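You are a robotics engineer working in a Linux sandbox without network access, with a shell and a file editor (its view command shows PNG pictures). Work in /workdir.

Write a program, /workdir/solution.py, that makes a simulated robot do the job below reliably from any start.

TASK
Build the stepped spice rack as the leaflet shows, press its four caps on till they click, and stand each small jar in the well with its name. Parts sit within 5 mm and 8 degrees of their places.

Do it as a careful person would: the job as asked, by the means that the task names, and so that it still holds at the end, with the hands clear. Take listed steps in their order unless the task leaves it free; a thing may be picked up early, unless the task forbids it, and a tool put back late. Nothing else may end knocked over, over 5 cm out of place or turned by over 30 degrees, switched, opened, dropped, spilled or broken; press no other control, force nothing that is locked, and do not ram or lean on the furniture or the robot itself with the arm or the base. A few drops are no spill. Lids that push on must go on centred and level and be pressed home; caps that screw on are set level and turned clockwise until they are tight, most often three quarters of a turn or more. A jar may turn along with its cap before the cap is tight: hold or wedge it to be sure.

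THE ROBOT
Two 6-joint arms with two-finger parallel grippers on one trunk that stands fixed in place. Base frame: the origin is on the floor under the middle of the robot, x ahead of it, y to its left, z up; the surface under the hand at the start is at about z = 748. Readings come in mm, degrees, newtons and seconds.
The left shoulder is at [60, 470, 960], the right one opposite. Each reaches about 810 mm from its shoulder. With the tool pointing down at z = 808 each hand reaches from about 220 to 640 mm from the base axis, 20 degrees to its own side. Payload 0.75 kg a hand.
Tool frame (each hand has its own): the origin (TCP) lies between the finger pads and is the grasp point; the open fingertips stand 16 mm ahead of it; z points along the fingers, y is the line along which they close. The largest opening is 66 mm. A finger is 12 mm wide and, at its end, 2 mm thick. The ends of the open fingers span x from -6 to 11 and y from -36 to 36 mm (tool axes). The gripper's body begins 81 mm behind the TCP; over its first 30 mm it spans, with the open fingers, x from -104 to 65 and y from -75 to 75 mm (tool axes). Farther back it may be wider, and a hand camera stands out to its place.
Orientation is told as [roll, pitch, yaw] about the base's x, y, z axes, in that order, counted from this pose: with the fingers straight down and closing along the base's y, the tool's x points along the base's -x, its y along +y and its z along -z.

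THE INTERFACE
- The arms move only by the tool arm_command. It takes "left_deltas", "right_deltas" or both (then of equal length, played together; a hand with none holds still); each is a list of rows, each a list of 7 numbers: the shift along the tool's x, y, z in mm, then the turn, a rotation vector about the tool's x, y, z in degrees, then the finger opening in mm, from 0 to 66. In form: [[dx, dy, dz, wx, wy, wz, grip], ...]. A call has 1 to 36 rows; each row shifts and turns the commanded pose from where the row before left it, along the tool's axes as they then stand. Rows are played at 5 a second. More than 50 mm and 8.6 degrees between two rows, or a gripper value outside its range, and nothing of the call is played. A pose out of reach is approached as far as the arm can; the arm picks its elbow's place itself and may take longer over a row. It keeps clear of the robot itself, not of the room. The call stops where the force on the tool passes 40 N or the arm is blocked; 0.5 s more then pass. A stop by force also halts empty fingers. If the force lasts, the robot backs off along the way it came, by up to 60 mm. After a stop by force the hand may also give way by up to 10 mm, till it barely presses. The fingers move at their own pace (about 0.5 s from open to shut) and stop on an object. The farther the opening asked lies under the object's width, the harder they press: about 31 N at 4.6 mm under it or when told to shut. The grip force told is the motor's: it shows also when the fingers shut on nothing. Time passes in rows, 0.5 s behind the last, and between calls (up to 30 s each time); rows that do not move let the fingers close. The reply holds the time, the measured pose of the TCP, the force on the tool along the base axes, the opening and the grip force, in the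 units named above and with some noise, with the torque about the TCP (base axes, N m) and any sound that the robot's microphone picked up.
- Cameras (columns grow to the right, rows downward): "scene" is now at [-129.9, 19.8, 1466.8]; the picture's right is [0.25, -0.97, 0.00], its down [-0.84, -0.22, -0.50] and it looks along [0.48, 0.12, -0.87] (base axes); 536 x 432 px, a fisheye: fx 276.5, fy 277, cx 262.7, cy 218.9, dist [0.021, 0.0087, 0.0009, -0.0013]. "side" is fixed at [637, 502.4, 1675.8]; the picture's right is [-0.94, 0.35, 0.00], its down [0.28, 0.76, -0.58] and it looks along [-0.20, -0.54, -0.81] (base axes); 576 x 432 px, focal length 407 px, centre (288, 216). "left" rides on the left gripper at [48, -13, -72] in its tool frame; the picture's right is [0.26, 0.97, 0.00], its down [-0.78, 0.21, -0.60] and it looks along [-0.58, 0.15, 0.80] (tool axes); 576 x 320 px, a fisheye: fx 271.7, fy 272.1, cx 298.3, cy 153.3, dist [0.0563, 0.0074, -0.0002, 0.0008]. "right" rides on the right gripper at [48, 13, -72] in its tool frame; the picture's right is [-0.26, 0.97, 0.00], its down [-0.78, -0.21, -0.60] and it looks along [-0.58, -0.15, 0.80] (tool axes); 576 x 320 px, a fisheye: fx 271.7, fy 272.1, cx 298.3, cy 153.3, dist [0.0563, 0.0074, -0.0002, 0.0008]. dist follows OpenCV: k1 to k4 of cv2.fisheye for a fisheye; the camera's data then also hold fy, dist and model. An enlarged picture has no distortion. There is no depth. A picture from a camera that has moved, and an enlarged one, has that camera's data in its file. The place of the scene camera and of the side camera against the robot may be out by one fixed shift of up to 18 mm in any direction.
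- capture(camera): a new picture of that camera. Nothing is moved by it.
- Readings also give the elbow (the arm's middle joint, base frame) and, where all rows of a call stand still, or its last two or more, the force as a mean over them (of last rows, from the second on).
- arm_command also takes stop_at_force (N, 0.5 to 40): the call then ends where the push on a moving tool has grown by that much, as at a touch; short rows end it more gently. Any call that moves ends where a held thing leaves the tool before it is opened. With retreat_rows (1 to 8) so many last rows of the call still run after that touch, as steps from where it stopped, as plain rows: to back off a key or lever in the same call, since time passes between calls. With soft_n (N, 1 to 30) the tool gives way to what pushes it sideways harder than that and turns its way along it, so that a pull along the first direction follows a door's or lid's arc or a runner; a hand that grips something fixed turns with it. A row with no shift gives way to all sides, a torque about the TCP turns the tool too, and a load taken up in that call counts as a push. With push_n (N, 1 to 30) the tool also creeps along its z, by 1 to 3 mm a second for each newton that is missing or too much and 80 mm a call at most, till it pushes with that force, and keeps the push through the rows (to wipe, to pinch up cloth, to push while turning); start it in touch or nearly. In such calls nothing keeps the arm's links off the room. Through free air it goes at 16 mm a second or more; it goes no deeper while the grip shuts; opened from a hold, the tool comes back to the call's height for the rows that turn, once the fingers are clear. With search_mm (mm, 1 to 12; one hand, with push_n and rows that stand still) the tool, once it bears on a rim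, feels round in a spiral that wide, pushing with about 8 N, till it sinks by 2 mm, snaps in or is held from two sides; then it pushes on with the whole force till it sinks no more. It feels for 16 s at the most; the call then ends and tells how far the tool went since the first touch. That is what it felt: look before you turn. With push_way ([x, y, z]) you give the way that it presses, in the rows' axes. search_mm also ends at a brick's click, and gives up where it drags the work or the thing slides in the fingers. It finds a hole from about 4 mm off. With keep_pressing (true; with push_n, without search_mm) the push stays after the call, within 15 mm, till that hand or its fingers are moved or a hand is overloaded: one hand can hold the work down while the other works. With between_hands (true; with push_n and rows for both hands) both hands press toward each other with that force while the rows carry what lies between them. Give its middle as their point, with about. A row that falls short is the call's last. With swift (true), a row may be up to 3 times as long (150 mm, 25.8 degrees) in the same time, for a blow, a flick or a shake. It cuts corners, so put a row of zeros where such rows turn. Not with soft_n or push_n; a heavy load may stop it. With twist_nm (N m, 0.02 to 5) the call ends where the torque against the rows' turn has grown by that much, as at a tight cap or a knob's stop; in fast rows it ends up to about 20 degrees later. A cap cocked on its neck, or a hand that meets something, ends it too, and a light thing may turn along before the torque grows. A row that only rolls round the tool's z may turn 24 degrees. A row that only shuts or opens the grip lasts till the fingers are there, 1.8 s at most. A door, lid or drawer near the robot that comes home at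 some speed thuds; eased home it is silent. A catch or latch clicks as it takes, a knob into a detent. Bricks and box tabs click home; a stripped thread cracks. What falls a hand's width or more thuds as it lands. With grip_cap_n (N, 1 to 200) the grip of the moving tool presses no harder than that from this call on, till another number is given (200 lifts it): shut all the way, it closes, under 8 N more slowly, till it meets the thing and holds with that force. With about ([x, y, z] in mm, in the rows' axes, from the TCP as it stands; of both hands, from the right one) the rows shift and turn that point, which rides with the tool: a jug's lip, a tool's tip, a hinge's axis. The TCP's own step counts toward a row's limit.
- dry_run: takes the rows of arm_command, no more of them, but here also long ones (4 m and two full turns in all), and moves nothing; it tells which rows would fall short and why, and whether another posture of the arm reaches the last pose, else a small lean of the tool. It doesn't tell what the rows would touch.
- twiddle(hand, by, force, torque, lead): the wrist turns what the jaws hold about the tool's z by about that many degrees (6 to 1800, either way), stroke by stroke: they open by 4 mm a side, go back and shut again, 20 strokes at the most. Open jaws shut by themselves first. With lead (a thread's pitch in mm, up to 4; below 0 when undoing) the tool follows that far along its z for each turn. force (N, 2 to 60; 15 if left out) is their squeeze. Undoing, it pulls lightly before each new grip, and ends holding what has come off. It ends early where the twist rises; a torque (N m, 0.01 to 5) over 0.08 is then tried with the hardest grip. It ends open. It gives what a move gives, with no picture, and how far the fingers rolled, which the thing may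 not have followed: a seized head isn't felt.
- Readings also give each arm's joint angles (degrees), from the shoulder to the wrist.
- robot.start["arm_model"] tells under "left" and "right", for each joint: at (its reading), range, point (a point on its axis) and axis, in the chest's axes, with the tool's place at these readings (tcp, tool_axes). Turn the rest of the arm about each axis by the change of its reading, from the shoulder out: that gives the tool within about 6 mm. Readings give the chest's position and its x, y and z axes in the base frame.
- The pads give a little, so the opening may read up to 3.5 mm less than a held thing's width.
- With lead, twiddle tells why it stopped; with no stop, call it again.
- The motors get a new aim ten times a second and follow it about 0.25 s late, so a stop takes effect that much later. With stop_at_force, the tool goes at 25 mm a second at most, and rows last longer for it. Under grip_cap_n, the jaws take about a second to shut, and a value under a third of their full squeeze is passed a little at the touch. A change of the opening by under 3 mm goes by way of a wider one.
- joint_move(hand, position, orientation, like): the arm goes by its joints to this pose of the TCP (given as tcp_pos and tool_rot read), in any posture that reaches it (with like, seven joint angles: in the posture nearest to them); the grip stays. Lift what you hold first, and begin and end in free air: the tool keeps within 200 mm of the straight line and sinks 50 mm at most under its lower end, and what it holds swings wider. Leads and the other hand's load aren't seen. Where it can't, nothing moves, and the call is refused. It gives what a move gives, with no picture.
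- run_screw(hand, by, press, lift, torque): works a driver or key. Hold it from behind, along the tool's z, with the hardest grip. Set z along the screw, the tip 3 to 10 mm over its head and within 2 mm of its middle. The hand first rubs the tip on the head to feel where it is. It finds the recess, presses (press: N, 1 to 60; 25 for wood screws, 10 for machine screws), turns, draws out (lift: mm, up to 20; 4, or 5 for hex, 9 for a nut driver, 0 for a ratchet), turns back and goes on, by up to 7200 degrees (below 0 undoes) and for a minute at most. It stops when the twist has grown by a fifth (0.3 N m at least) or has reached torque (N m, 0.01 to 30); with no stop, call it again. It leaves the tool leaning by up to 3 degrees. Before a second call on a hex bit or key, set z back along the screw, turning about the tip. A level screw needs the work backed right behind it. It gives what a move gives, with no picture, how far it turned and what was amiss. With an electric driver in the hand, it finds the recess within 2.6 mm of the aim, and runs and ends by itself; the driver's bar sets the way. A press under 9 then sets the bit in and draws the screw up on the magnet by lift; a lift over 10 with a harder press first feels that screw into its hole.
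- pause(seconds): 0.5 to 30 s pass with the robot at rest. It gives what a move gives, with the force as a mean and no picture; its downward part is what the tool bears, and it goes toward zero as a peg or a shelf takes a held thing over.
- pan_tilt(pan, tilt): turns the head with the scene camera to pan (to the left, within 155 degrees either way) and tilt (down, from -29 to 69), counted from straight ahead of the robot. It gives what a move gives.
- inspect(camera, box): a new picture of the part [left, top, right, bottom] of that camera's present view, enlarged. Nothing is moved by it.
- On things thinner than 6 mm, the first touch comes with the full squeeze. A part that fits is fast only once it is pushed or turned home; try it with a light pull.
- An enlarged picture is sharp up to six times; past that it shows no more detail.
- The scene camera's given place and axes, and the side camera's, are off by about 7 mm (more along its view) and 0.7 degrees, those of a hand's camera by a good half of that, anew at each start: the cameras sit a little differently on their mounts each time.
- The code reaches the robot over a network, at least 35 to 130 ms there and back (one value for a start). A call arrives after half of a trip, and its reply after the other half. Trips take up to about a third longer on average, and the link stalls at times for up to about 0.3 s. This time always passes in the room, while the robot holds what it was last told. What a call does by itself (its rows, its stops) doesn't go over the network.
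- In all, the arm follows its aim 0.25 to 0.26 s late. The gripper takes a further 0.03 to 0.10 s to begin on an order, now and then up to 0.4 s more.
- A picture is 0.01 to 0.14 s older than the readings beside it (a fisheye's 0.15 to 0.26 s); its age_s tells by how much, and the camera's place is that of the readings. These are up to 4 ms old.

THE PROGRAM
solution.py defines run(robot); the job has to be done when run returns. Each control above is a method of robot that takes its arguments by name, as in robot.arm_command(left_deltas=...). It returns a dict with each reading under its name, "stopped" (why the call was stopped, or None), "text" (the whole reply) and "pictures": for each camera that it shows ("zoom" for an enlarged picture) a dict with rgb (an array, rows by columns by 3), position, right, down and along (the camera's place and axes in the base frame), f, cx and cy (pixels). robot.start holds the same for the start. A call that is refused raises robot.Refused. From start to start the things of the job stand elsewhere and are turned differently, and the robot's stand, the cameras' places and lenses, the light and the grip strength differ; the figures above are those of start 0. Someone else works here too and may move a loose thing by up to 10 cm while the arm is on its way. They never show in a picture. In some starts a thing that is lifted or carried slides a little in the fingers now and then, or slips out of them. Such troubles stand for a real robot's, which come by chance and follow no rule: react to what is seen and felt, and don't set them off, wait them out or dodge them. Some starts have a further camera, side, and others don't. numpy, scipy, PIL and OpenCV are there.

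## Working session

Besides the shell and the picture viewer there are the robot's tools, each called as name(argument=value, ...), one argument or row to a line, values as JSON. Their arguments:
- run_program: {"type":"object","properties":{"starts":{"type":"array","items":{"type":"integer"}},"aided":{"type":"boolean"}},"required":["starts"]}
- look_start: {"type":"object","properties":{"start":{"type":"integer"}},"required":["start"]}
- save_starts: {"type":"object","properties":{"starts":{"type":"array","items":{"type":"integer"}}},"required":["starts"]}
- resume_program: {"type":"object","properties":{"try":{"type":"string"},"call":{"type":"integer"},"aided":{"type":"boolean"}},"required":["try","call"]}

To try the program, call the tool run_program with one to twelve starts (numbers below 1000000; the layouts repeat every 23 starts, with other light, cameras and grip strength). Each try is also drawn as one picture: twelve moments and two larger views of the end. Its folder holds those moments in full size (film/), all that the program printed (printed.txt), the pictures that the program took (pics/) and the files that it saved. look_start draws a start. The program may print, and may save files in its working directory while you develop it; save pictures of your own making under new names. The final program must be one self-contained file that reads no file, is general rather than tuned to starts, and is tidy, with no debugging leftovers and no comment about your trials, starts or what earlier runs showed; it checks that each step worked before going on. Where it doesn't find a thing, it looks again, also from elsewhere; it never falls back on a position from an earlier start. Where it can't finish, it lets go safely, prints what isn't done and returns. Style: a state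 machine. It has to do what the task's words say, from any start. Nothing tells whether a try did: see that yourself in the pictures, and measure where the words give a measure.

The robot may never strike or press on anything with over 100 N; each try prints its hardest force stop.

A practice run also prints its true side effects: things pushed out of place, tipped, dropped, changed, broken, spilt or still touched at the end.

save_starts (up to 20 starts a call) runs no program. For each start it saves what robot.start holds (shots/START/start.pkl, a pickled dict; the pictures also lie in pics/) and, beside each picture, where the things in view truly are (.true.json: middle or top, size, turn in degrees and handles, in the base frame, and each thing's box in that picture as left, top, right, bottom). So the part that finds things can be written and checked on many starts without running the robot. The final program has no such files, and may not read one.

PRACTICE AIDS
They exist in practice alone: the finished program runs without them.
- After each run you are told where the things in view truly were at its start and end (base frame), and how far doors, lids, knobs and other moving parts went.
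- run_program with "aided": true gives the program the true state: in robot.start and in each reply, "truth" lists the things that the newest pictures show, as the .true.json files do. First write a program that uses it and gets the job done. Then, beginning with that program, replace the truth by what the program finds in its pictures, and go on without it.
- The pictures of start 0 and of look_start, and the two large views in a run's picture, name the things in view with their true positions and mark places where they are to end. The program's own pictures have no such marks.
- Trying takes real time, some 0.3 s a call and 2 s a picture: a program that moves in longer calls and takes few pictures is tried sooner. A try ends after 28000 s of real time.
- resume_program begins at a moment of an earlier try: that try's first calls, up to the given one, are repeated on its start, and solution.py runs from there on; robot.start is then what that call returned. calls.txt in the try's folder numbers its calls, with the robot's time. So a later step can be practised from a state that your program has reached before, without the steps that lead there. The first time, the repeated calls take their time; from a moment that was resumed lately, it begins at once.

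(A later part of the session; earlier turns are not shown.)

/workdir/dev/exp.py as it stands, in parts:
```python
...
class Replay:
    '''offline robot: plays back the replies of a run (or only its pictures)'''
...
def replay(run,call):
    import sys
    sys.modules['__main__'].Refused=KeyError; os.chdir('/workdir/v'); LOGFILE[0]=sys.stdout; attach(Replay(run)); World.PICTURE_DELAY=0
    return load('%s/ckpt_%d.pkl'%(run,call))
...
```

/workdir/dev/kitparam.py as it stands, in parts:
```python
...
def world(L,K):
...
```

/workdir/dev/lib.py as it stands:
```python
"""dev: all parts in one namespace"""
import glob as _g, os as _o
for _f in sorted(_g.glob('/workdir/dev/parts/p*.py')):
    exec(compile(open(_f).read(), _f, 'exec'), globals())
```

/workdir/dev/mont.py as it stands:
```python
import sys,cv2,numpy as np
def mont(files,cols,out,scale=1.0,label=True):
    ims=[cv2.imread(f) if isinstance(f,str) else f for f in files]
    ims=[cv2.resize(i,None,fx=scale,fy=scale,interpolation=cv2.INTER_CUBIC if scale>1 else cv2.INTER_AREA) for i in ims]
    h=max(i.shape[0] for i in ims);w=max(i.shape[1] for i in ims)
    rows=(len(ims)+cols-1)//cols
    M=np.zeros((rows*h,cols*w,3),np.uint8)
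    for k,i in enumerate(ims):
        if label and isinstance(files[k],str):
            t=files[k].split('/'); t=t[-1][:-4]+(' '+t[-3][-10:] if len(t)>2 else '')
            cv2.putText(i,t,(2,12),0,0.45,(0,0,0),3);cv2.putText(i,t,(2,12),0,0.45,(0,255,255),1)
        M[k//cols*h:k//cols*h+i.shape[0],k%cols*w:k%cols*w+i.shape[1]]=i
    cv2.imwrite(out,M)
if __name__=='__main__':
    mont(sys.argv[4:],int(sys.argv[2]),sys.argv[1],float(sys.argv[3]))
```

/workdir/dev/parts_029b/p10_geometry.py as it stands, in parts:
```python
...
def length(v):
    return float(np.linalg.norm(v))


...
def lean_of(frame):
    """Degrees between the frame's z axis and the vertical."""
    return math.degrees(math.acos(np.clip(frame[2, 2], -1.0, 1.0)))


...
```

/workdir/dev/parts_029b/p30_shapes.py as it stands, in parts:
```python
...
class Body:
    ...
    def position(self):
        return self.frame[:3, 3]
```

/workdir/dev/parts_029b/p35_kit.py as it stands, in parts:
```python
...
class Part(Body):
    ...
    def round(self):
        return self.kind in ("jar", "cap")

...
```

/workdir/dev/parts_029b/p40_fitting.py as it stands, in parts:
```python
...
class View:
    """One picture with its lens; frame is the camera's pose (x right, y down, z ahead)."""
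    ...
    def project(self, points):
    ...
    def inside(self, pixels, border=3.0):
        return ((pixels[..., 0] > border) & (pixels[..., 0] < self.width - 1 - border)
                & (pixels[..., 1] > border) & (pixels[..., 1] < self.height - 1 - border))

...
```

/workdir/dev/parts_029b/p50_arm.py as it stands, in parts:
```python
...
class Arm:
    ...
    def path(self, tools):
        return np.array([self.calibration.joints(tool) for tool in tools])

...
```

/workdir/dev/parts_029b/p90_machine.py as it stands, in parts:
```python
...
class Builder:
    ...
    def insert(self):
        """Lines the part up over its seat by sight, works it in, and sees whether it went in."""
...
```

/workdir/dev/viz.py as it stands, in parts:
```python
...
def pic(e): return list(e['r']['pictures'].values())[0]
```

View /workdir/v/a.png

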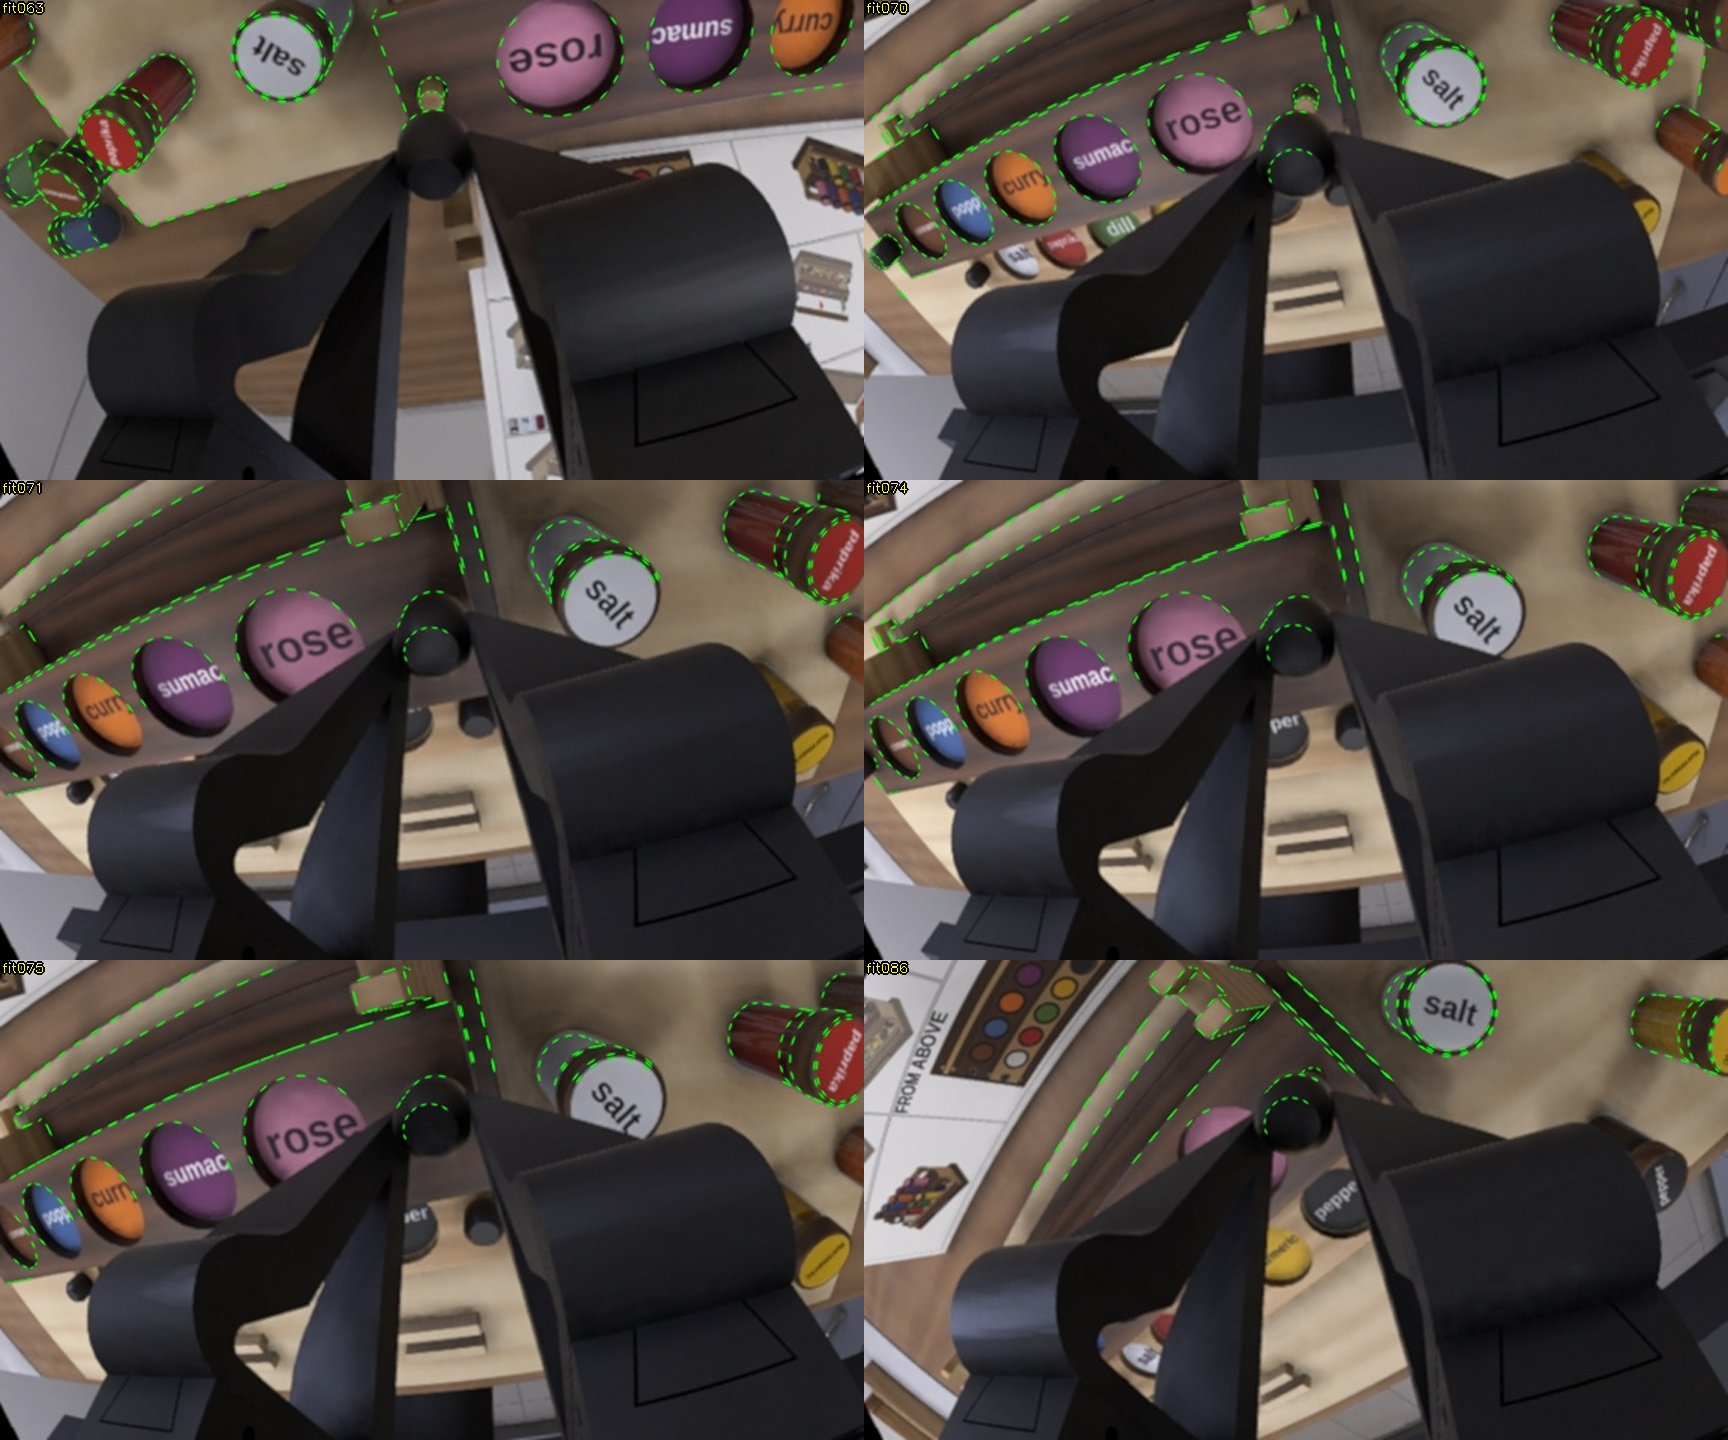

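```bash
cd /workdir/dev; sed -n '/STEP right cap of the light/,$p' ../runs/029_start84/log.txt | grep -v rival | cut -c1-200 | head -50; echo ======90;  sed -n '/STEP left cap of the dark/,/STEP rail/p' ../runs/029_start90/log.txt | grep -vE 'rival|^   look|near ' | cut -c1-200 | head -90
```

```text
STEP right cap of the light shelf cost 5.8 [('left', 514.0, 244.0)] grasp [ 4.  0. 22.] tilt 0
[fetch call 191 t 493 cpu 332 real 2014]
   look 47 sup 0.83 92 | cap 0.80 24 w0.76 (-1.8 -1.8 0 0 0 0) | cam (-1.7 -1.7 1.3 -0.1 -0.2 -0.1)
   look 48 sup 0.90 82 | cap 0.95 36 w0.90 (-0.7 -0.6 0.2 0 0 0) | cam (-0.9 -0.4 -0.2 -0.1 -0.1 0)
  before closing [ 0.    1.03  1.85 -0.2  -0.23 -0.06]
  width 17.1
[carry call 199 t 513 cpu 334 real 2058]
[insert call 200 t 521 cpu 335 real 2078]
   look 49 sup 0.90 127 | cap 0.87 13 w0.71 (0.1 -0.5 0 -0.1 1.2 0) | plinth 0.93 99 w0.72 (-1.0 -2.7 0 0 0 0) | side 1.00 5 w1.00 (-0.1 0 0 0 0 0) | cam (-0.2 -1.0 -0.4 -0.1 -0.4 0)
  hover miss 0 [[0.3, 0.4, 0.3]]
  felt [[-2.7, 0.9, 6.8]]
      own 0.66 0.47 7 w0.31
   look 50 sup 0.85 96 | cap 1.00 6 w1.00 (0 0.7 0 0 -0.2 0) | plinth 0.85 77 w0.57 (-0.5 -1.1 0 0 0 -0.1) | side 1.00 8 w1.00 (0 0 0 0 0 0) | cam (-0.7 -0.5 -0.3 -0.2 -0.4 -0.1)
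  IN? True [[-3.1, 0.7, -2.8]]
[insert call 205 t 529 cpu 337 real 2107]
      own 0.90 0.69 9 w0.36
   look 51 sup 0.79 103 | cap 0.69 9 w0.36 (-0.7 0.2 0.2 -0.9 6.9 0) | plinth 0.81 79 w0.62 (0 0.7 0 0 0 -0.2) | side 1.00 5 w1.00 (0.1 0 0 0 0 0) | cam (-0.8 0.2 0.2 0.1 -0.2 -0.2)
  hover miss 0 [[0.5, 1.2, -1.4]]
  hover miss 0 [[0.3, 0.6, -0.8]]
  felt [[-1.0, -0.8, 0.4]]
      own 0.67 0.58 7 w0.11
   look 52 sup 0.89 85 | cap 1.00 12 w1.00 (-0.1 0.4 0.5 -0.7 0.4 0) | plinth 0.91 59 w0.66 (-0.4 -0.3 0 0 0 0.1) | side 1.00 4 w1.00 (0.1 0 0 0 0 0) | cam (0.1 -0.3 -0.1 0.1 0 0)
  IN? True [[0.1, -0.3, 0.9]]
[check call 212 t 538 cpu 339 real 2136]
      own 0.72 0.45 14 w0.40
   look 53 sup 0.78 176 | cap 0.45 14 w0.40 (-1.1 0.3 0.1 -0.3 0.4 0) | plinth 0.81 137 w0.73 (0.6 0.4 0 0 0 -0.1) | side 0.84 27 w0.73 (0 0.1 0 -0.1 0 0) | cam (0.3 -1.0 0.9 0.4 0.2 0)
      own 0.56 0.38 12 w0.23
   look 54 sup 0.85 536 | cap 0.38 12 w0.23 (-1.4 -0.1 -0.4 -0.2 -0.3 0) | plinth 0.89 426 w0.80 (1.4 3.7 0 0 0 0.1) | side 0.88 70 w0.82 (-0.5 -0.4 0 0 0 -0.1) | cam (0.7 2.7 -0.6 0.1 0.4 0.4)
      own 0.62 0.41 11 w0.30
   look 55 sup 0.89 532 | cap 0.63 24 w0.48 (0.1 -0.4 -0.6 -2.9 1.6 0) | plinth 0.90 369 w0.86 (0 0 0 0 0 0) | side 0.83 62 w0.79 (-0.4 0 0 0.1 0 0.1) | cam (3.2 0.1 0.9 -0.2 0.4 -0.2)
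  STAYS [[1.3, 0.3, 9.4]]
[choose call 219 t 552 cpu 344 real 2183]
[press call 219 t 552 cpu 344 real 2183]
PRESS right cap of the light shelf left 0.0 {'snap': 1}
   look 56 sup 0.80 99 | plinth 0.77 75 w0.56 (-0.2 -0.5 0 0 0 -0.2) | side 0.50 1 w0.54 (-0.2 0.1 0 -0.3 0 0) | cam (-0.5 0 -0.2 -0.1 0.1 -0.1)
  press 8.0 [-2.93  1.88 -8.1 ] [-9.5  4.2  2.4]
[check call 226 t 565 cpu 345 real 2207]
Traceback (most recent call last):
  File "/workdir/dev/exp.py", line 85, in go
    try: B.run(getattr(B,name))
         ~~~~~^^^^^^^^^^^^^^^^^
  File "/workdir/dev/parts/p90_machine.py", line 25, in run
    state = state()
  File "/workdir/dev/parts/p90_machine.py", line 428, in check
    fit = world.look(arm, [play, *socket.doubts()], part if view or not part.round else None,
                                  ~~~~~~~~~~~~~^^
  File "/workdir/dev/parts/p80_seats.py", line 119, in doubts
    part.frame = self.plinth.frame @ part.seated
                 ~~~~~~~~~~~~~~~~~~^~~~~~~~~~~~~
ValueError: matmul: Input operand 1 does not have enough dimensions (has 0, gufunc core with signature (n?,k),(k,m?)->(n?,m?) requires 1)
======90
STEP left cap of the dark shelf cost 12.0 [('right', 356.0, -26.0), ('left', 556.0, 172.0)] grasp [ 4.  0. 22.] tilt 10
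[fetch call 215 t 522 cpu 322 real 2109]
  before closing [ 0.14 -0.83  0.37  0.01  0.25  0.2 ]
  width 17.2
[carry call 222 t 532 cpu 323 real 2133]
[choose call 228 t 545 cpu 324 real 2177]
STEP left cap of the dark shelf cost 5.9 [('left', 556.0, 172.0)] grasp [ 2.  0. 23.] tilt 10
[fetch call 228 t 545 cpu 325 real 2177]
  before closing [ 0.64  1.21 -0.22 -0.27  0.07  0.09]
  width 17.1
[carry call 235 t 565 cpu 326 real 2216]
[insert call 236 t 569 cpu 327 real 2223]
  hover miss 0 [[0.1, 0.1, 0.5]]
  felt [[0.8, -0.4, 0.5]]
  IN? True [[0.7, -0.5, 0.8]]
[check call 242 t 577 cpu 328 real 2244]
  STAYS [[0.5, -0.2, -0.9]]
[choose call 243 t 577 cpu 328 real 2248]
[press call 243 t 577 cpu 328 real 2248]
PRESS left cap of the dark shelf left 0.0 {'snap': 2}
   TEXT heard: snap
  press 8.0 [ 0.55 -0.35  0.18] [ 1.3 -0.6 11.9]
[choose call 251 t 590 cpu 329 real 2266]
[search call 251 t 590 cpu 329 real 2266]
  rack [(0.95, [1.1, -0.9, -0.1]), (0.47, [-5.6, -0.6, -0.1]), (0.87, [1.2, -0.9, -0.2])]
[choose call 294 t 719 cpu 397 real 2595]
[search call 294 t 719 cpu 397 real 2595]
  rack [(0.96, [-0.0, -0.0, -0.0]), (0.35, [-10.1, 0.6, 0.2]), (0.87, [0.2, -0.0, -0.0])]
[choose call 336 t 854 cpu 471 real 2965]
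[search call 336 t 854 cpu 471 real 2965]
  rack [(0.96, [0.0, 0.0, 0.0]), (0.36, [-10.2, 0.6, 0.2]), (0.35, [-14.9, -7.8, -0.0])]
[choose call 385 t 1032 cpu 561 real 3363]
[search call 385 t 1032 cpu 561 real 3363]
  rack [(0.96, [0.0, 0.0, 0.0]), (0.36, [-10.0, 0.6, 0.2]), (0.35, [-14.9, -7.7, -0.0])]
[choose call 433 t 1203 cpu 648 real 3690]
[search call 433 t 1203 cpu 648 real 3690]
  rack [(0.96, [0.0, 0.0, -0.0]), (0.35, [-10.1, 0.6, 0.2]), (0.35, [-14.8, -7.8, -0.0])]
[choose call 479 t 1366 cpu 732 real 3978]
STEP right cap of the dark shelf cost 18.1 [('right', 546.0, -117.0)] grasp [ 6.  0. 21.] tilt 10
[fetch call 479 t 1366 cpu 733 real 3979]
[lose call 484 t 1378 cpu 734 real 3997]
[search call 484 t 1378 cpu 734 real 3997]
  rack [(0.96, [-0.0, -0.0, -0.0]), (0.36, [-10.2, 0.6, 0.2]), (0.35, [-14.8, -7.8, -0.0])]
[choose call 529 t 1515 cpu 814 real 4256]
[search call 529 t 1515 cpu 814 real 4256]
  rack [(0.96, [-0.0, -0.0, 0.0]), (0.35, [-10.1, 0.6, 0.2]), (0.36, [-14.8, -7.8, -0.0])]
[choose call 571 t 1647 cpu 885 real 4545]
[make_way call 571 t 1647 cpu 885 real 4546]
ASIDE sumac [ 608. -379.  761.] [('right', 551.0, -354.0)]
[fetch call 571 t 1647 cpu 886 real 4546]
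  before closing [-1.48 -1.81  2.6   0.63 -0.42 -0.05]
  width 38.5
[carry call 578 t 1662 cpu 887 real 4570]
[choose call 584 t 1675 cpu 890 real 4601]
STEP right cap of the dark shelf cost 19.2 [('right', 605.0, -439.0), ('right', 546.0, -117.0)] grasp [14.  0.  8.] tilt 60
[fetch call 584 t 1675 cpu 897 real 4609]
      own 0.88 0.58 15 w0.48
[choose call 586 t 1687 cpu 898 real 4626]
STEP right cap of the dark shelf cost 19.8 [('right', 548.0, -548.0), ('right', 546.0, -117.0)] grasp [-14.   0.   9.] tilt 60
[fetch call 586 t 1687 cpu 906 real 4634]
  before closing [-0.83  1.86 -0.19 -0.2   0.4   0.15]
  width 17.2
[carry call 593 t 1705 cpu 907 real 4664]
[choose call 599 t 1717 cpu 909 real 4695]
STEP right cap of the dark shelf cost 7.5 [('right', 546.0, -117.0)] grasp [-8.  0. 20.] tilt 60
[fetch call 599 t 1717 cpu 910 real 4695]
  before closing [ 0.89 -0.33  0.93  0.37  0.36  0.11]
  width 17.1
[carry call 605 t 1728 cpu 911 real 4719]
[insert call 606 t 1735 cpu 912 real 4736]
  hover miss 0 [[0.1, 0.0, -0.4]]
  felt [[0.2, 0.3, 2.3]]
  IN? True [[1.6, -0.5, 2.0]]
[check call 612 t 1743 cpu 914 real 4761]
  STAYS [[-1.1, 0.4, 1.8]]
[choose call 613 t 1743 cpu 915 real 4766]
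[press call 613 t 1743 cpu 915 real 4766]
PRESS right cap of the dark shelf right 0.3 {'snap': 3}
  press 8.0 [-1.42  0.53 -0.04] [-6.8 -5.2  9.8]
  press 14.0 [-1.03  0.83 -0.23] [ 2.8  3.2 15.1]
  press 20.0 [-0.93  0.43 -0.32] [ 0.3  0.6 19. ]
   TEXT heard: snap
  press 26.0 [-0.23  0.22 -0.52] [11.3  8.6 23.7]
[choose call 624 t 1762 cpu 917 real 4805]
STEP rail cost 6.5 [('left', 592.0, 26.0)] grasp [-0. 82. 23.] tilt 40
```

```bash
cd /workdir/dev; cat parts/p57_finder.py
```

```text
# ----------------------------------------------------------------------------------------------
# Finding and naming the parts
# ----------------------------------------------------------------------------------------------

BENCH_LOW, BENCH_HIGH = np.array([200.0, -680.0]), np.array([850.0, 680.0])
TABLE_LOW, TABLE_HIGH = np.array([-200.0, -610.0]), np.array([380.0, 610.0])
PALETTE = {"salt": (203, 199, 209), "paprika": (134, 37, 31), "dill": (80, 113, 53),
           "turmeric": (196, 160, 31), "pepper": (39, 36, 36), "cinnamon": (91, 54, 35),
           "poppy": (65, 91, 129), "curry": (183, 100, 29), "sumac": (85, 42, 75),
           "rose": (205, 133, 152)}
WELLS = {"light shelf": ("salt", "paprika", "dill", "turmeric", "pepper"),
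         "dark shelf": ("cinnamon", "poppy", "curry", "sumac", "rose")}
STOCK = {"plinth": ["plinth"], "leaflet": ["leaflet"], "shelf": list(WELLS), "rail": ["rail"],
         "side": ["side"] * 2, "jar": list(PALETTE), "cap": ["cap"] * 4}


def disc(radius, count=40):
    """Points spread evenly over a disc in the x-y plane."""
    number = np.arange(count) + 0.5
    return radius * np.sqrt(number / count)[:, None] * np.c_[np.cos(2.4 * number),
                                                             np.sin(2.4 * number), 0.0 * number]


def colour_at(views, points, bodies, percentile=50):
    """The median colour of the points in the view that sees most of them, or None."""
    seen, view = max(((v.sees(points, bodies, -1.0), v) for v in views), key=lambda s: s[0].sum())
    if seen.sum() < 4:
        return None
    return np.percentile(view.sample(view.rgb, view.project(points[seen])), percentile, axis=0)


def colour_gap(colour, expected):
    """Squared difference of hue and, more leniently, of brightness; about 1 for a fair match."""
    gap = np.log((np.asarray(colour) + 12.0) / (np.asarray(expected) + 12.0))
    return ((gap - gap.mean()) ** 2).sum() / 0.15**2 + gap.mean() ** 2 / 0.45**2


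def resting_poses(kind):
    """The ways in which a part may rest at x = y = 0 on the board."""
    def turned(rest, first, last, step):
        return [flat_pose(0, 0, BOARD_TOP, yaw) @ rest for yaw in np.arange(first, last, step)]

    def on_side(radius, height):
        return pose((-height / 2, 0, radius), rotation((0, 90, 0)))

    upright = np.eye(4)
    if kind == "shelf":
        return [rest for roll in (-9, 0, 9)
                for rest in turned(pose((0, 0, -abs(roll) / 3), rotation((0, roll, 0))), 0, 180, 3)]
    if kind == "rail":
        return turned(upright, 0, 180, 2)
    if kind == "jar":
        return turned(upright, 0, 1, 1) + turned(on_side(JAR_RADIUS, JAR_HEIGHT), 0, 360, 7.5)
    if kind == "cap":
        return turned(upright, 0, 1, 1) + turned(on_side(CAP_RADIUS, CAP_HEIGHT), 0, 360, 30)
    if kind == "side":
        return turned(upright, 0, 360, 4)
    return turned(upright, -30, 30, 1.5)


def level_under(board, point):
    """Height of the board or the table at a point."""
    inside = (np.abs(place(inverse(board.frame), point)[..., :2]) < BOARD_HALF).all(axis=-1)
    return np.where(inside, BOARD_TOP, TABLE_TOP)


def find_board(views):
    """Finds the board and the plinth, and sets the views' camera right by their known sizes."""
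    plan, found = Plan(views, BENCH_LOW, BENCH_HIGH), []
    for kind, yaws in (("plinth", np.arange(-15, 16, 1.5)), ("board", np.arange(-8, 8.1, 0.5))):
        rises = [found[0].position[2]] if found else BOARD_TOP + np.arange(-18.0, 31.0, 6.0)
        rests = [flat_pose(0, 0, z, yaw) for z in rises for yaw in yaws]
        found.append(Part(kind, plan.search(SHAPES[kind], rests, (330, -220), (720, 220), 1,
                                            pieces=80)[0]))
    for thing in found + views:
        thing.frame = shifted(thing.frame, (0, 0, BOARD_TOP - rises[0]))
    unknowns = [Unknown(views, spread(6.0, 0.6))]
    unknowns += [Unknown(part, spread((5, 5, 0), (0, 0, 0.7))) for part in found]
    fit = Fit(views, found, unknowns).run(4000)
    return found[1] if min(fit.support(part)[0] for part in found) > 0.4 else None


def label_contrast(view, frame, parts):
    """How much brighter the middle of the plinth's face toward -x is than the rest, or None."""
    middle, ends = (place(frame, [(-88.5, way * y, z) for y in ys for way in (1, -1)
                                  for z in (4, 7, 10, 13, 16)])
                    for ys in (range(2, 46, 4), range(60, 150, 10)))
    label, plain = colour_at([view], middle, parts, 70), colour_at([view], ends, parts)
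    height = length(np.subtract(*view.project(place(frame, [(-88, 0, 0), (-88, 0, PLINTH_HEIGHT)]))))
    if label is None or plain is None or height < 10.0:
        return None
    return math.log((label[1] + 2.0) / (plain[1] + 2.0))


class Finder:
    """Looks for parts that are not yet known, in pictures taken from one place."""

    ENOUGH = {"plinth": 0.65, "leaflet": 0.45, "side": 0.62, "shelf": 0.7, "rail": 0.65,
              "jar": 0.55, "cap": 0.5}

    def __init__(self, views, known, witnesses=(), low=BENCH_LOW, high=BENCH_HIGH):
        self.views = list(views) + [view for view in witnesses if view not in views]
        self.known = list(known)
        self.board = next(part for part in known if part.kind == "board")
        self.low = np.maximum(low, self.board.position[:2] + TABLE_LOW)
        self.high = np.minimum(high, self.board.position[:2] + TABLE_HIGH)
        self.plan = Plan(views, self.low - 160.0, self.high + 160.0)
        for part in known:
            if part is not self.board:
                self.cover(part)

    def cover(self, part):
        """Small and printed parts are blanked out, lest their edges be taken for another part."""
        self.plan.cover(part, wholly=part.kind in ("leaflet", "shelf", "jar", "cap"))

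    def seeing(self, part):
        corners = place(part.frame, np.vstack(part.shape.corners()))
        return [view for view in self.views if view.inside(view.project(corners), -20.0).any()
                and length(part.middle - view.position) < 2.0 * view.focal[0]]

    def settle(self, part):
        """Fits a part's pose to the pictures; tells how well its outline is borne out."""
        views = self.seeing(part)
        if not views:
            return 0.0
        if part.kind == "shelf":
            along_ray = np.r_[10.0 * unit(part.middle - self.plan.eye), 0.0, 0.0, 0.0]
            scatter = np.c_[own_spread(part.frame, 3.0, (1.5, 5.0, 1.0)), along_ray]
        elif part.kind == "rail":
            scatter = own_spread(part.frame, (2.5, 10.0, 0.5), (0.0, 0.0, 1.2))
        elif part.kind == "side":
            scatter = own_spread(part.frame, (2.5, 3.5, 0.5), (2.0, 0.0, 1.2))
        else:
            scatter = part.doubt((2.5, 2.5, 0.5), (0.0, 0.0, 6.0 if part.round else 1.2))[1]
        fit = Fit(views, [part], [Unknown(part, scatter, part.middle)], self.known)
        share, count = fit.run(0 if part.round else 300).support()
        if part.kind == "shelf" and share > 0.5:
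            self.bring_to_rest(part)
            fit = Fit(views, [part], [Unknown(part, scatter[:, :6] / 2, part.middle)], self.known)
            share, count = fit.run(0).support()
        return share * count / (count + 3.0)

    def bring_to_rest(self, part):
        """Slides a part along the line of sight until it touches the board or the table."""
        ray = (part.middle - self.plan.eye) / (self.plan.eye[2] - part.middle[2])
        for _ in range(3):
            points = place(part.frame, box_points(*part.shape.bounds(), 7.0))
            gap = np.percentile(points[:, 2] - level_under(self.board, points), 1.0)
            part.frame = shifted(part.frame, 0.8 * gap * ray)

    def colour(self, part, points, hidden_by_itself=True):
        bodies = self.known + [part] * hidden_by_itself
        return colour_at(self.views, place(part.frame, points), bodies)

    def facing(self, part, radius, heights):
        """Points on the wall of a round part that face the camera."""
        eye = place(inverse(part.frame), self.plan.eye)
        angles = math.atan2(eye[1], eye[0]) + np.linspace(-0.6, 0.6, 5)
        return np.array([(radius * math.cos(a), radius * math.sin(a), z)
                         for a in angles for z in heights])

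    def misfits(self, part):
        """For each name that the part might have, how badly its colours fit; 1 is fair."""
        if part.kind == "cap":
            colour = self.colour(part, self.facing(part, CAP_RADIUS, (4, 7, 10, 13)))
            return {} if colour is None else {"cap": colour_gap(np.maximum(colour, 28), (28,) * 3)}
        if part.kind == "jar":
            gain, glare = (0.36, 6.0) if part.upright else (0.45, 20.0)
            seen = [(self.colour(part, self.facing(part, 19.0, range(8, 45, 8))), gain, glare)]
            if part.upright:
                seen.append((self.colour(part, disc(15.0) + (0, 0, JAR_HEIGHT)), 1.0, 0.0))
            seen = [entry for entry in seen if entry[0] is not None]
            return {name: np.mean([colour_gap(colour, gain * np.array(tint) + glare)
                                   for colour, gain, glare in seen])
                    for name, tint in PALETTE.items() if seen}
        if part.kind == "shelf":
            return self.read_wells(part)
        return {part.kind: 0.0}

    def read_wells(self, shelf):
        """Tells the shelves apart by their labels, and turns the first name to the left."""
        colours = [self.colour(shelf, disc(12.0) + (0, well * WELL_PITCH, SHELF_THICKNESS))
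                   for well in range(2, -3, -1)]
        seen = [well for well, colour in enumerate(colours) if colour is not None]
        if len(seen) < 3:
            return {}
        found = np.array([colours[well] for well in seen])
        found = (found - found.mean(axis=1, keepdims=True) * 0.6)
        options = []
        for (name, wells), way in itertools.product(WELLS.items(), (1, -1)):
            printed = np.array([PALETTE[spice] for spice in wells[::way]], float)[seen]
            printed = (printed - printed.mean(axis=1, keepdims=True) * 0.6)
            likeness = unit((found - found.mean(axis=0)).ravel()) @ unit(
                (printed - printed.mean(axis=0)).ravel())
            options.append((likeness, name, way))
        likeness, name, way = max(options)
        shelf.note = np.round(sorted(o[0] for o in options)[2:], 2)
        if way < 0:
            shelf.frame = shelf.frame @ flat_pose(0, 0, 0, 180)
        return {name: (1.0 - likeness) / 0.15}

    def candidates(self, kind, count):
        """Parts of a kind wherever the edges suggest one, on the board or on the table."""
        low = self.low + (kind == "leaflet") * np.array([2 * BOARD_HALF[0], 0.0])
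        pitch, pieces = (3.0, 24) if kind in ("jar", "cap") else (4.0, 50)
        frames = self.plan.search(SHAPES[kind], resting_poses(kind), low, self.high, count, pitch,
                                  pieces)
        return [part for frame in frames for part in self.levels(kind, frame)]

    def levels(self, kind, frame):
        """The parts, on the board or on the table, that look like one at this pose."""
        lowest = place(frame, np.vstack(SHAPES[kind].corners()))[:, 2].min()
        if kind == "cap" and lean_of(frame) > 30.0:
            yield from self.levels(kind, flat_pose(*place(frame, SHAPES[kind].middle)[:2], lowest, 0))
        ray = (frame[:3, 3] - self.plan.eye) / (self.plan.eye[2] - frame[2, 3])
        for level in (BOARD_TOP, TABLE_TOP):
            rise = level - (lowest if kind != "shelf" else frame[2, 3])
            part = Part(kind, shifted(frame, -rise * ray))
            ground = level_under(self.board, part.middle + disc(5.0 if part.round else 8.0, 8))
            if level == ground.max() or (level in ground and not part.round):
                yield part

    def merit(self, part, names):
        share = self.settle(part) - 0.6 * max(0.7 - self.plan.open_share(part), 0.0)
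        if share < 0.35 or any(part.overlaps(other) for other in self.known):
            return 0.0
        part.misfits = self.misfits(part)
        misfit = min([value for name, value in part.misfits.items() if name in names], default=50)
        part.why = share, misfit
        unlikely = part.kind == "cap" and not part.upright
        return share - 0.05 * max(misfit - 1.5, 0.0) - 0.1 * unlikely

    def choose(self, candidates, names):
        """Takes the best candidates that agree with each other, up to one for each name."""
        found, rated = [], [(self.merit(part, names), part) for part in candidates]
        while rated and len(found) < len(names):
            merit, part = max(rated, key=lambda entry: entry[0])
            part.merit = merit  # DEV
            if merit < self.ENOUGH[part.kind]:
                break
            found.append(part)
            self.known.append(part)
            self.cover(part)
            rated = [(self.merit(other, names) if length(other.middle - part.middle) < 130.0
                      else merit, other) for merit, other in rated
                     if merit > 0.0 and other is not part]
        self.rest = sorted(rated, key=lambda e: -e[0])[:2]  # DEV
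        if found:
            costs = [[part.misfits.get(name, 50.0) for name in names] for part in found]
            for row, column in zip(*linear_sum_assignment(np.sqrt(costs))):
                found[row].name = names[column]
        return found

    def find(self, kind, names):
        return self.choose(self.candidates(kind, 12 + 5 * len(names)), names)
```

```bash
cd /workdir/dev; ls ../runs/029_start90 | grep -v -E '^fit|^ckpt'; ls ../runs/029_start90/film; grep -nE "missing|ASIDE|STEP .*cap" ../runs/029_start90/log.txt | cut -c1-200; python - <<'E'
from exp import *
import glob
for n in sorted(int(p.split('_')[-1][:-4]) for p in glob.glob('/workdir/runs/029_start90/ckpt_*.pkl'))[:26]:
    B,name=replay('029_start90',n)
    print(n,name,[(p.position.round().tolist(),round(lean_of(p.frame))) for p in B.world.parts if p.kind=='cap' and not p.mounted])
print([(p.name,p.position.round().tolist()) for p in B.world.parts if not p.mounted])
E
```

```text
calls.txt
film
film.png
log.txt
pics
printed.txt
replies.pkl
solution.py
00_0s.png
01_74s.png
02_140s.png
03_240s.png
04_344s.png
05_529s.png
06_731s.png
07_1151s.png
08_1360s.png
09_1595s.png
10_1971s.png
11_2296s.png
19:missing {'cap': ['cap']}
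91:ASIDE cap [440. 105. 760.] [('left', 358.0, 99.0)]
178:STEP left cap of the light shelf cost 5.8 [('left', 491.0, 174.0)] grasp [ 4.  0. 22.] tilt 0
204:STEP right cap of the light shelf cost 5.8 [('right', 482.0, -115.0)] grasp [ 4.  0. 22.] tilt 0
227:STEP left cap of the dark shelf cost 12.0 [('right', 356.0, -26.0), ('left', 556.0, 172.0)] grasp [ 4.  0. 22.] tilt 10
239:STEP left cap of the dark shelf cost 5.9 [('left', 556.0, 172.0)] grasp [ 2.  0. 23.] tilt 10
357:STEP right cap of the dark shelf cost 18.1 [('right', 546.0, -117.0)] grasp [ 6.  0. 21.] tilt 10
401:ASIDE sumac [ 608. -379.  761.] [('right', 551.0, -354.0)]
411:STEP right cap of the dark shelf cost 19.2 [('right', 605.0, -439.0), ('right', 546.0, -117.0)] grasp [14.  0.  8.] tilt 60
417:STEP right cap of the dark shelf cost 19.8 [('right', 548.0, -548.0), ('right', 546.0, -117.0)] grasp [-14.   0.   9.] tilt 60
427:STEP right cap of the dark shelf cost 7.5 [('right', 546.0, -117.0)] grasp [-8.  0. 20.] tilt 60
48 choose [([357.0, -98.0, 760.0], 0), ([430.0, -193.0, 761.0], 0), ([439.0, 105.0, 760.0], 0)]
70 choose [([357.0, -98.0, 760.0], 0), ([430.0, -193.0, 761.0], 0), ([440.0, 105.0, 760.0], 0)]
94 choose [([357.0, -98.0, 760.0], 0), ([430.0, -193.0, 761.0], 0), ([440.0, 105.0, 760.0], 0)]
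107 choose [([357.0, -98.0, 760.0], 0), ([430.0, -193.0, 761.0], 0), ([358.0, 99.0, 759.0], 0)]
124 choose [([357.0, -98.0, 760.0], 0), ([430.0, -193.0, 761.0], 0), ([358.0, 99.0, 759.0], 0)]
145 choose [([357.0, -98.0, 760.0], 0), ([430.0, -193.0, 761.0], 0), ([358.0, 99.0, 759.0], 0)]
166 choose [([357.0, -98.0, 760.0], 0), ([430.0, -193.0, 761.0], 0), ([358.0, 99.0, 759.0], 0)]
180 choose [([357.0, -98.0, 760.0], 0), ([430.0, -193.0, 761.0], 0)]
191 choose [([357.0, -98.0, 760.0], 0), ([430.0, -193.0, 761.0], 0)]
207 choose [([430.0, -193.0, 761.0], 0)]
215 choose [([430.0, -193.0, 761.0], 0)]
228 choose [([355.0, -28.0, 760.0], 0)]
243 choose []
251 search []
294 search []
336 search []
385 search []
433 search []
479 choose [([688.0, -389.0, 748.0], 0)]
484 search []
529 search []
571 choose [([693.0, -390.0, 757.0], 90)]
584 choose [([693.0, -390.0, 757.0], 90)]
586 choose [([679.0, -390.0, 756.0], 90)]
599 choose [([548.0, -547.0, 756.0], 90)]
613 choose []
[('board', [507.0, 31.0, 760.0]), ('leaflet', [750.0, -3.0, 747.0]), ('rail', [510.0, 235.0, 761.0]), ('curry', [420.0, -417.0, 768.0]), ('cinnamon', [510.0, -425.0, 769.0]), ('dill', [325.0, -420.0, 748.0]), ('paprika', [433.0, -254.0, 760.0]), ('pepper', [522.0, -211.0, 760.0]), ('poppy', [560.0, -297.0, 761.0]), ('salt', [358.0, -214.0, 760.0]), ('rose', [664.0, -247.0, 760.0]), ('sumac', [551.0, -353.0, 760.0]), ('turmeric', [593.0, -207.0, 760.0])]
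```

```bash
cd /workdir/runs/029_start90; python - <<'E'
import cv2,numpy as np
a=cv2.imread('film/00_0s.png'); print(a.shape)
import sys; sys.path.insert(0,'/workdir/dev')
from mont import mont
mont(['film/00_0s.png','film/06_731s.png','film/09_1595s.png','film/11_2296s.png'],2,'/workdir/v/a.png',1.4)
E
sed -n '/search call 251/,/STEP right cap of the dark/p' log.txt | cut -c1-120 | head -40; ls /workdir/shots | head -50
```

```text
(400, 640, 3)
[search call 251 t 590 cpu 329 real 2266]
  rack [(0.95, [1.1, -0.9, -0.1]), (0.47, [-5.6, -0.6, -0.1]), (0.87, [1.2, -0.9, -0.2])]
   look 65 sup 0.91 262 | cam (1.2 -1.3 0.2 0.1 0.2 -0.1)
   look 66 sup 0.83 274 | cam (-0.1 0.8 0.6 -0.1 0.1 0.1)
   look 67 sup 0.83 379 | cam (0.8 0.5 0 -0.2 0.2 0)
   look 68 sup 0.90 257 | cam (0.4 0.2 -0.6 0.1 0 -0.1)
   look 69 sup 0.93 56 | cam (0 -0.6 -0.7 -0.1 -0.1 -0.2)
   look 70 sup 0.61 45 | cam (-0.2 0.2 1.1 0.1 0 0.1)
   look 71 sup 0.31 12 | cam (0.2 -0.3 0.2 0 -0.1 -0.1)
   look 72 sup 0.87 60 | cam (-0.7 -0.3 -0.5 0 0.1 0.1)
   look 73 sup 0.82 249 | cam (2.4 -0.9 -0.1 0.2 0.3 -0.2)
   look 74 sup 0.86 245 | cam (-1.3 -1.2 -0.3 0.1 0 0.1)
   look 75 sup 0.81 240 | cam (0.7 0.1 0.2 -0.1 0 -0.1)
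   look 76 sup 0.79 391 | cam (0.6 0.1 -1.0 0 0.1 -0.1)
   look 77 sup 0.84 224 | cam (0.9 0.1 1.1 -0.1 0.1 0.2)
   look 78 sup 0.82 382 | cam (-1.1 0.2 -0.1 0 -0.2 -0.1)
   look 79 sup 0.75 174 | cam (0.5 0.5 0 -0.2 0.1 -0.1)
[choose call 294 t 719 cpu 397 real 2595]
[search call 294 t 719 cpu 397 real 2595]
  rack [(0.96, [-0.0, -0.0, -0.0]), (0.35, [-10.1, 0.6, 0.2]), (0.87, [0.2, -0.0, -0.0])]
   look 80 sup 0.89 291 | cam (1.5 -0.4 -1.0 0.1 0.1 -0.1)
   look 81 sup 0.82 195 | cam (-0.6 0.5 1.7 -0.1 -0.2 0.1)
   look 82 sup 0.82 259 | cam (-0.2 1.6 0.2 -0.3 0 0)
   look 83 sup 0.83 118 | cam (-0.1 -0.1 -1.2 0 0.1 0)
   look 84 sup 0.83 141 | cam (0.1 -0.9 -1.4 0.2 0 -0.1)
   look 85 sup 0.85 136 | cam (0.5 0 0.8 -0.1 0.3 0)
   look 86 sup 0.88 104 | cam (-0.4 -1.3 -0.3 0.2 -0.2 -0.1)
   look 87 sup 0.95 69 | cam (-0.4 -0.6 -0.8 0.1 0 0.1)
   look 88 sup 0.82 428 | cam (0.6 0 0.3 0.1 0.2 0.2)
   look 89 sup 0.87 353 | cam (0 0.3 -0.4 0 0.1 0)
   look 90 sup 0.75 307 | cam (-1.4 -0.6 -0.4 0 -0.5 0)
   look 91 sup 0.72 246 | cam (-0.1 0.8 -0.2 -0.1 0 -0.1)
   look 92 sup 0.76 223 | cam (0.1 -0.7 0.3 0.1 0.1 0.2)
   look 93 sup 0.74 120 | cam (-0.5 0.6 0.1 0 0 0)
   look 94 sup 0.75 176 | cam (0.9 0.2 -0.1 -0.2 0.1 -0.2)
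[choose call 336 t 854 cpu 471 real 2965]
[search call 336 t 854 cpu 471 real 2965]
   look 95 sup 0.83 357 | cam (0.7 1.0 0.8 -0.2 0 0)
   look 96 sup 0.85 273 | cam (0 0 1.4 -0.1 0.2 0.2)
  rack [(0.96, [0.0, 0.0, 0.0]), (0.36, [-10.2, 0.6, 0.2]), (0.35, [-14.9, -7.8, -0.0])]
0
1
10
11
12
13
14
15
16
17
18
19
2
20
21
22
3
4
5
6
7
8
9
```

View /workdir/v/a.png

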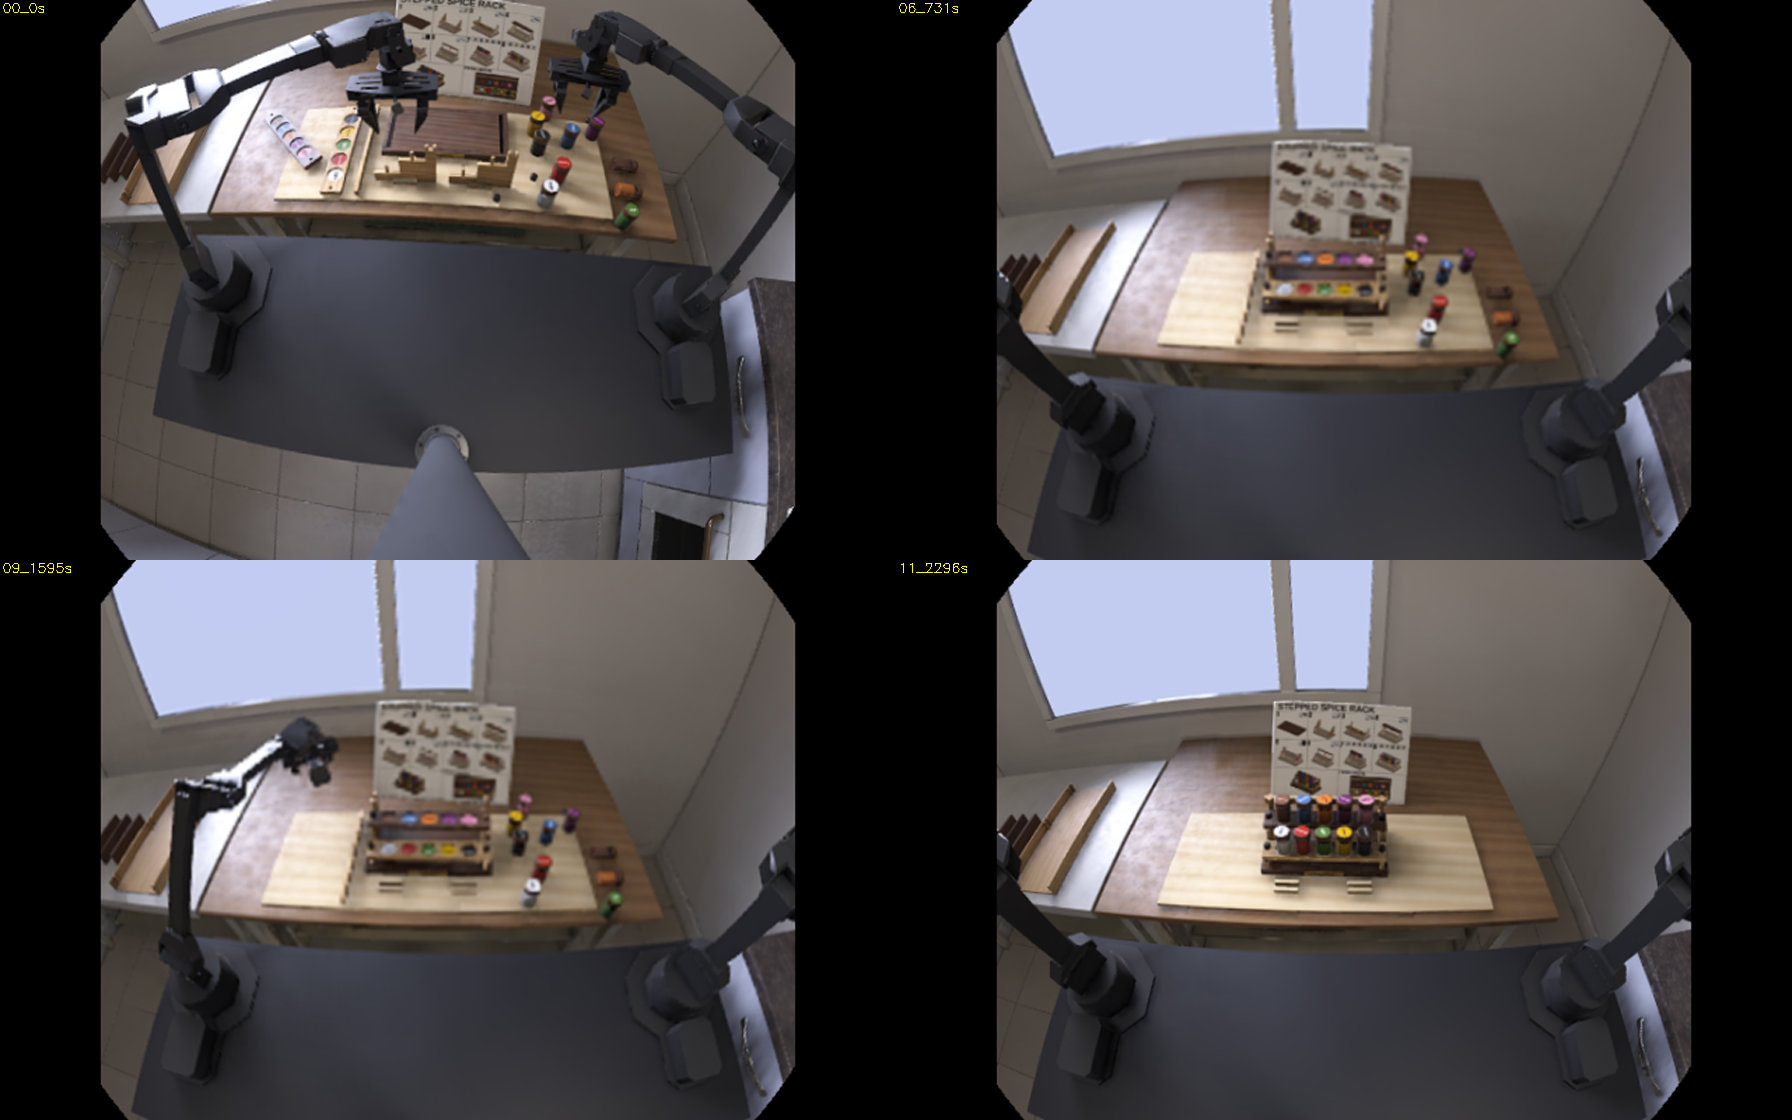

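```bash
cd /workdir/runs/029_start90; python - <<'E'
import sys; sys.path.insert(0,'/workdir/dev')
from exp import *
import glob,json
from mont import mont
R=Replay('029_start90'); ims=[]
for n in range(251,590):
    if n in R.P and 'right' in R.P[n]:
        p=R.P[n]; pic=R.R[n][1]['pictures']['right']; pic['rgb']=cv2.imread(p)[:,:,::-1]
        v=View(pic); u=v.project(np.array([680,-390,757.]))
        if v.inside(u,10):
            x,y=u.astype(int); im=np.pad(cv2.imread(p),((45,45),(45,45),(0,0)))[y:y+90,x:x+90]
            im=cv2.resize(im,None,fx=3,fy=3,interpolation=cv2.INTER_CUBIC); cv2.putText(im,'%d d%d'%(n,length(v.position-(680,-390,757))),(2,14),0,.5,(0,255,255),1); ims.append(im)
mont(ims,6,'/workdir/v/a.png')
E
```

```text
(no output)
```

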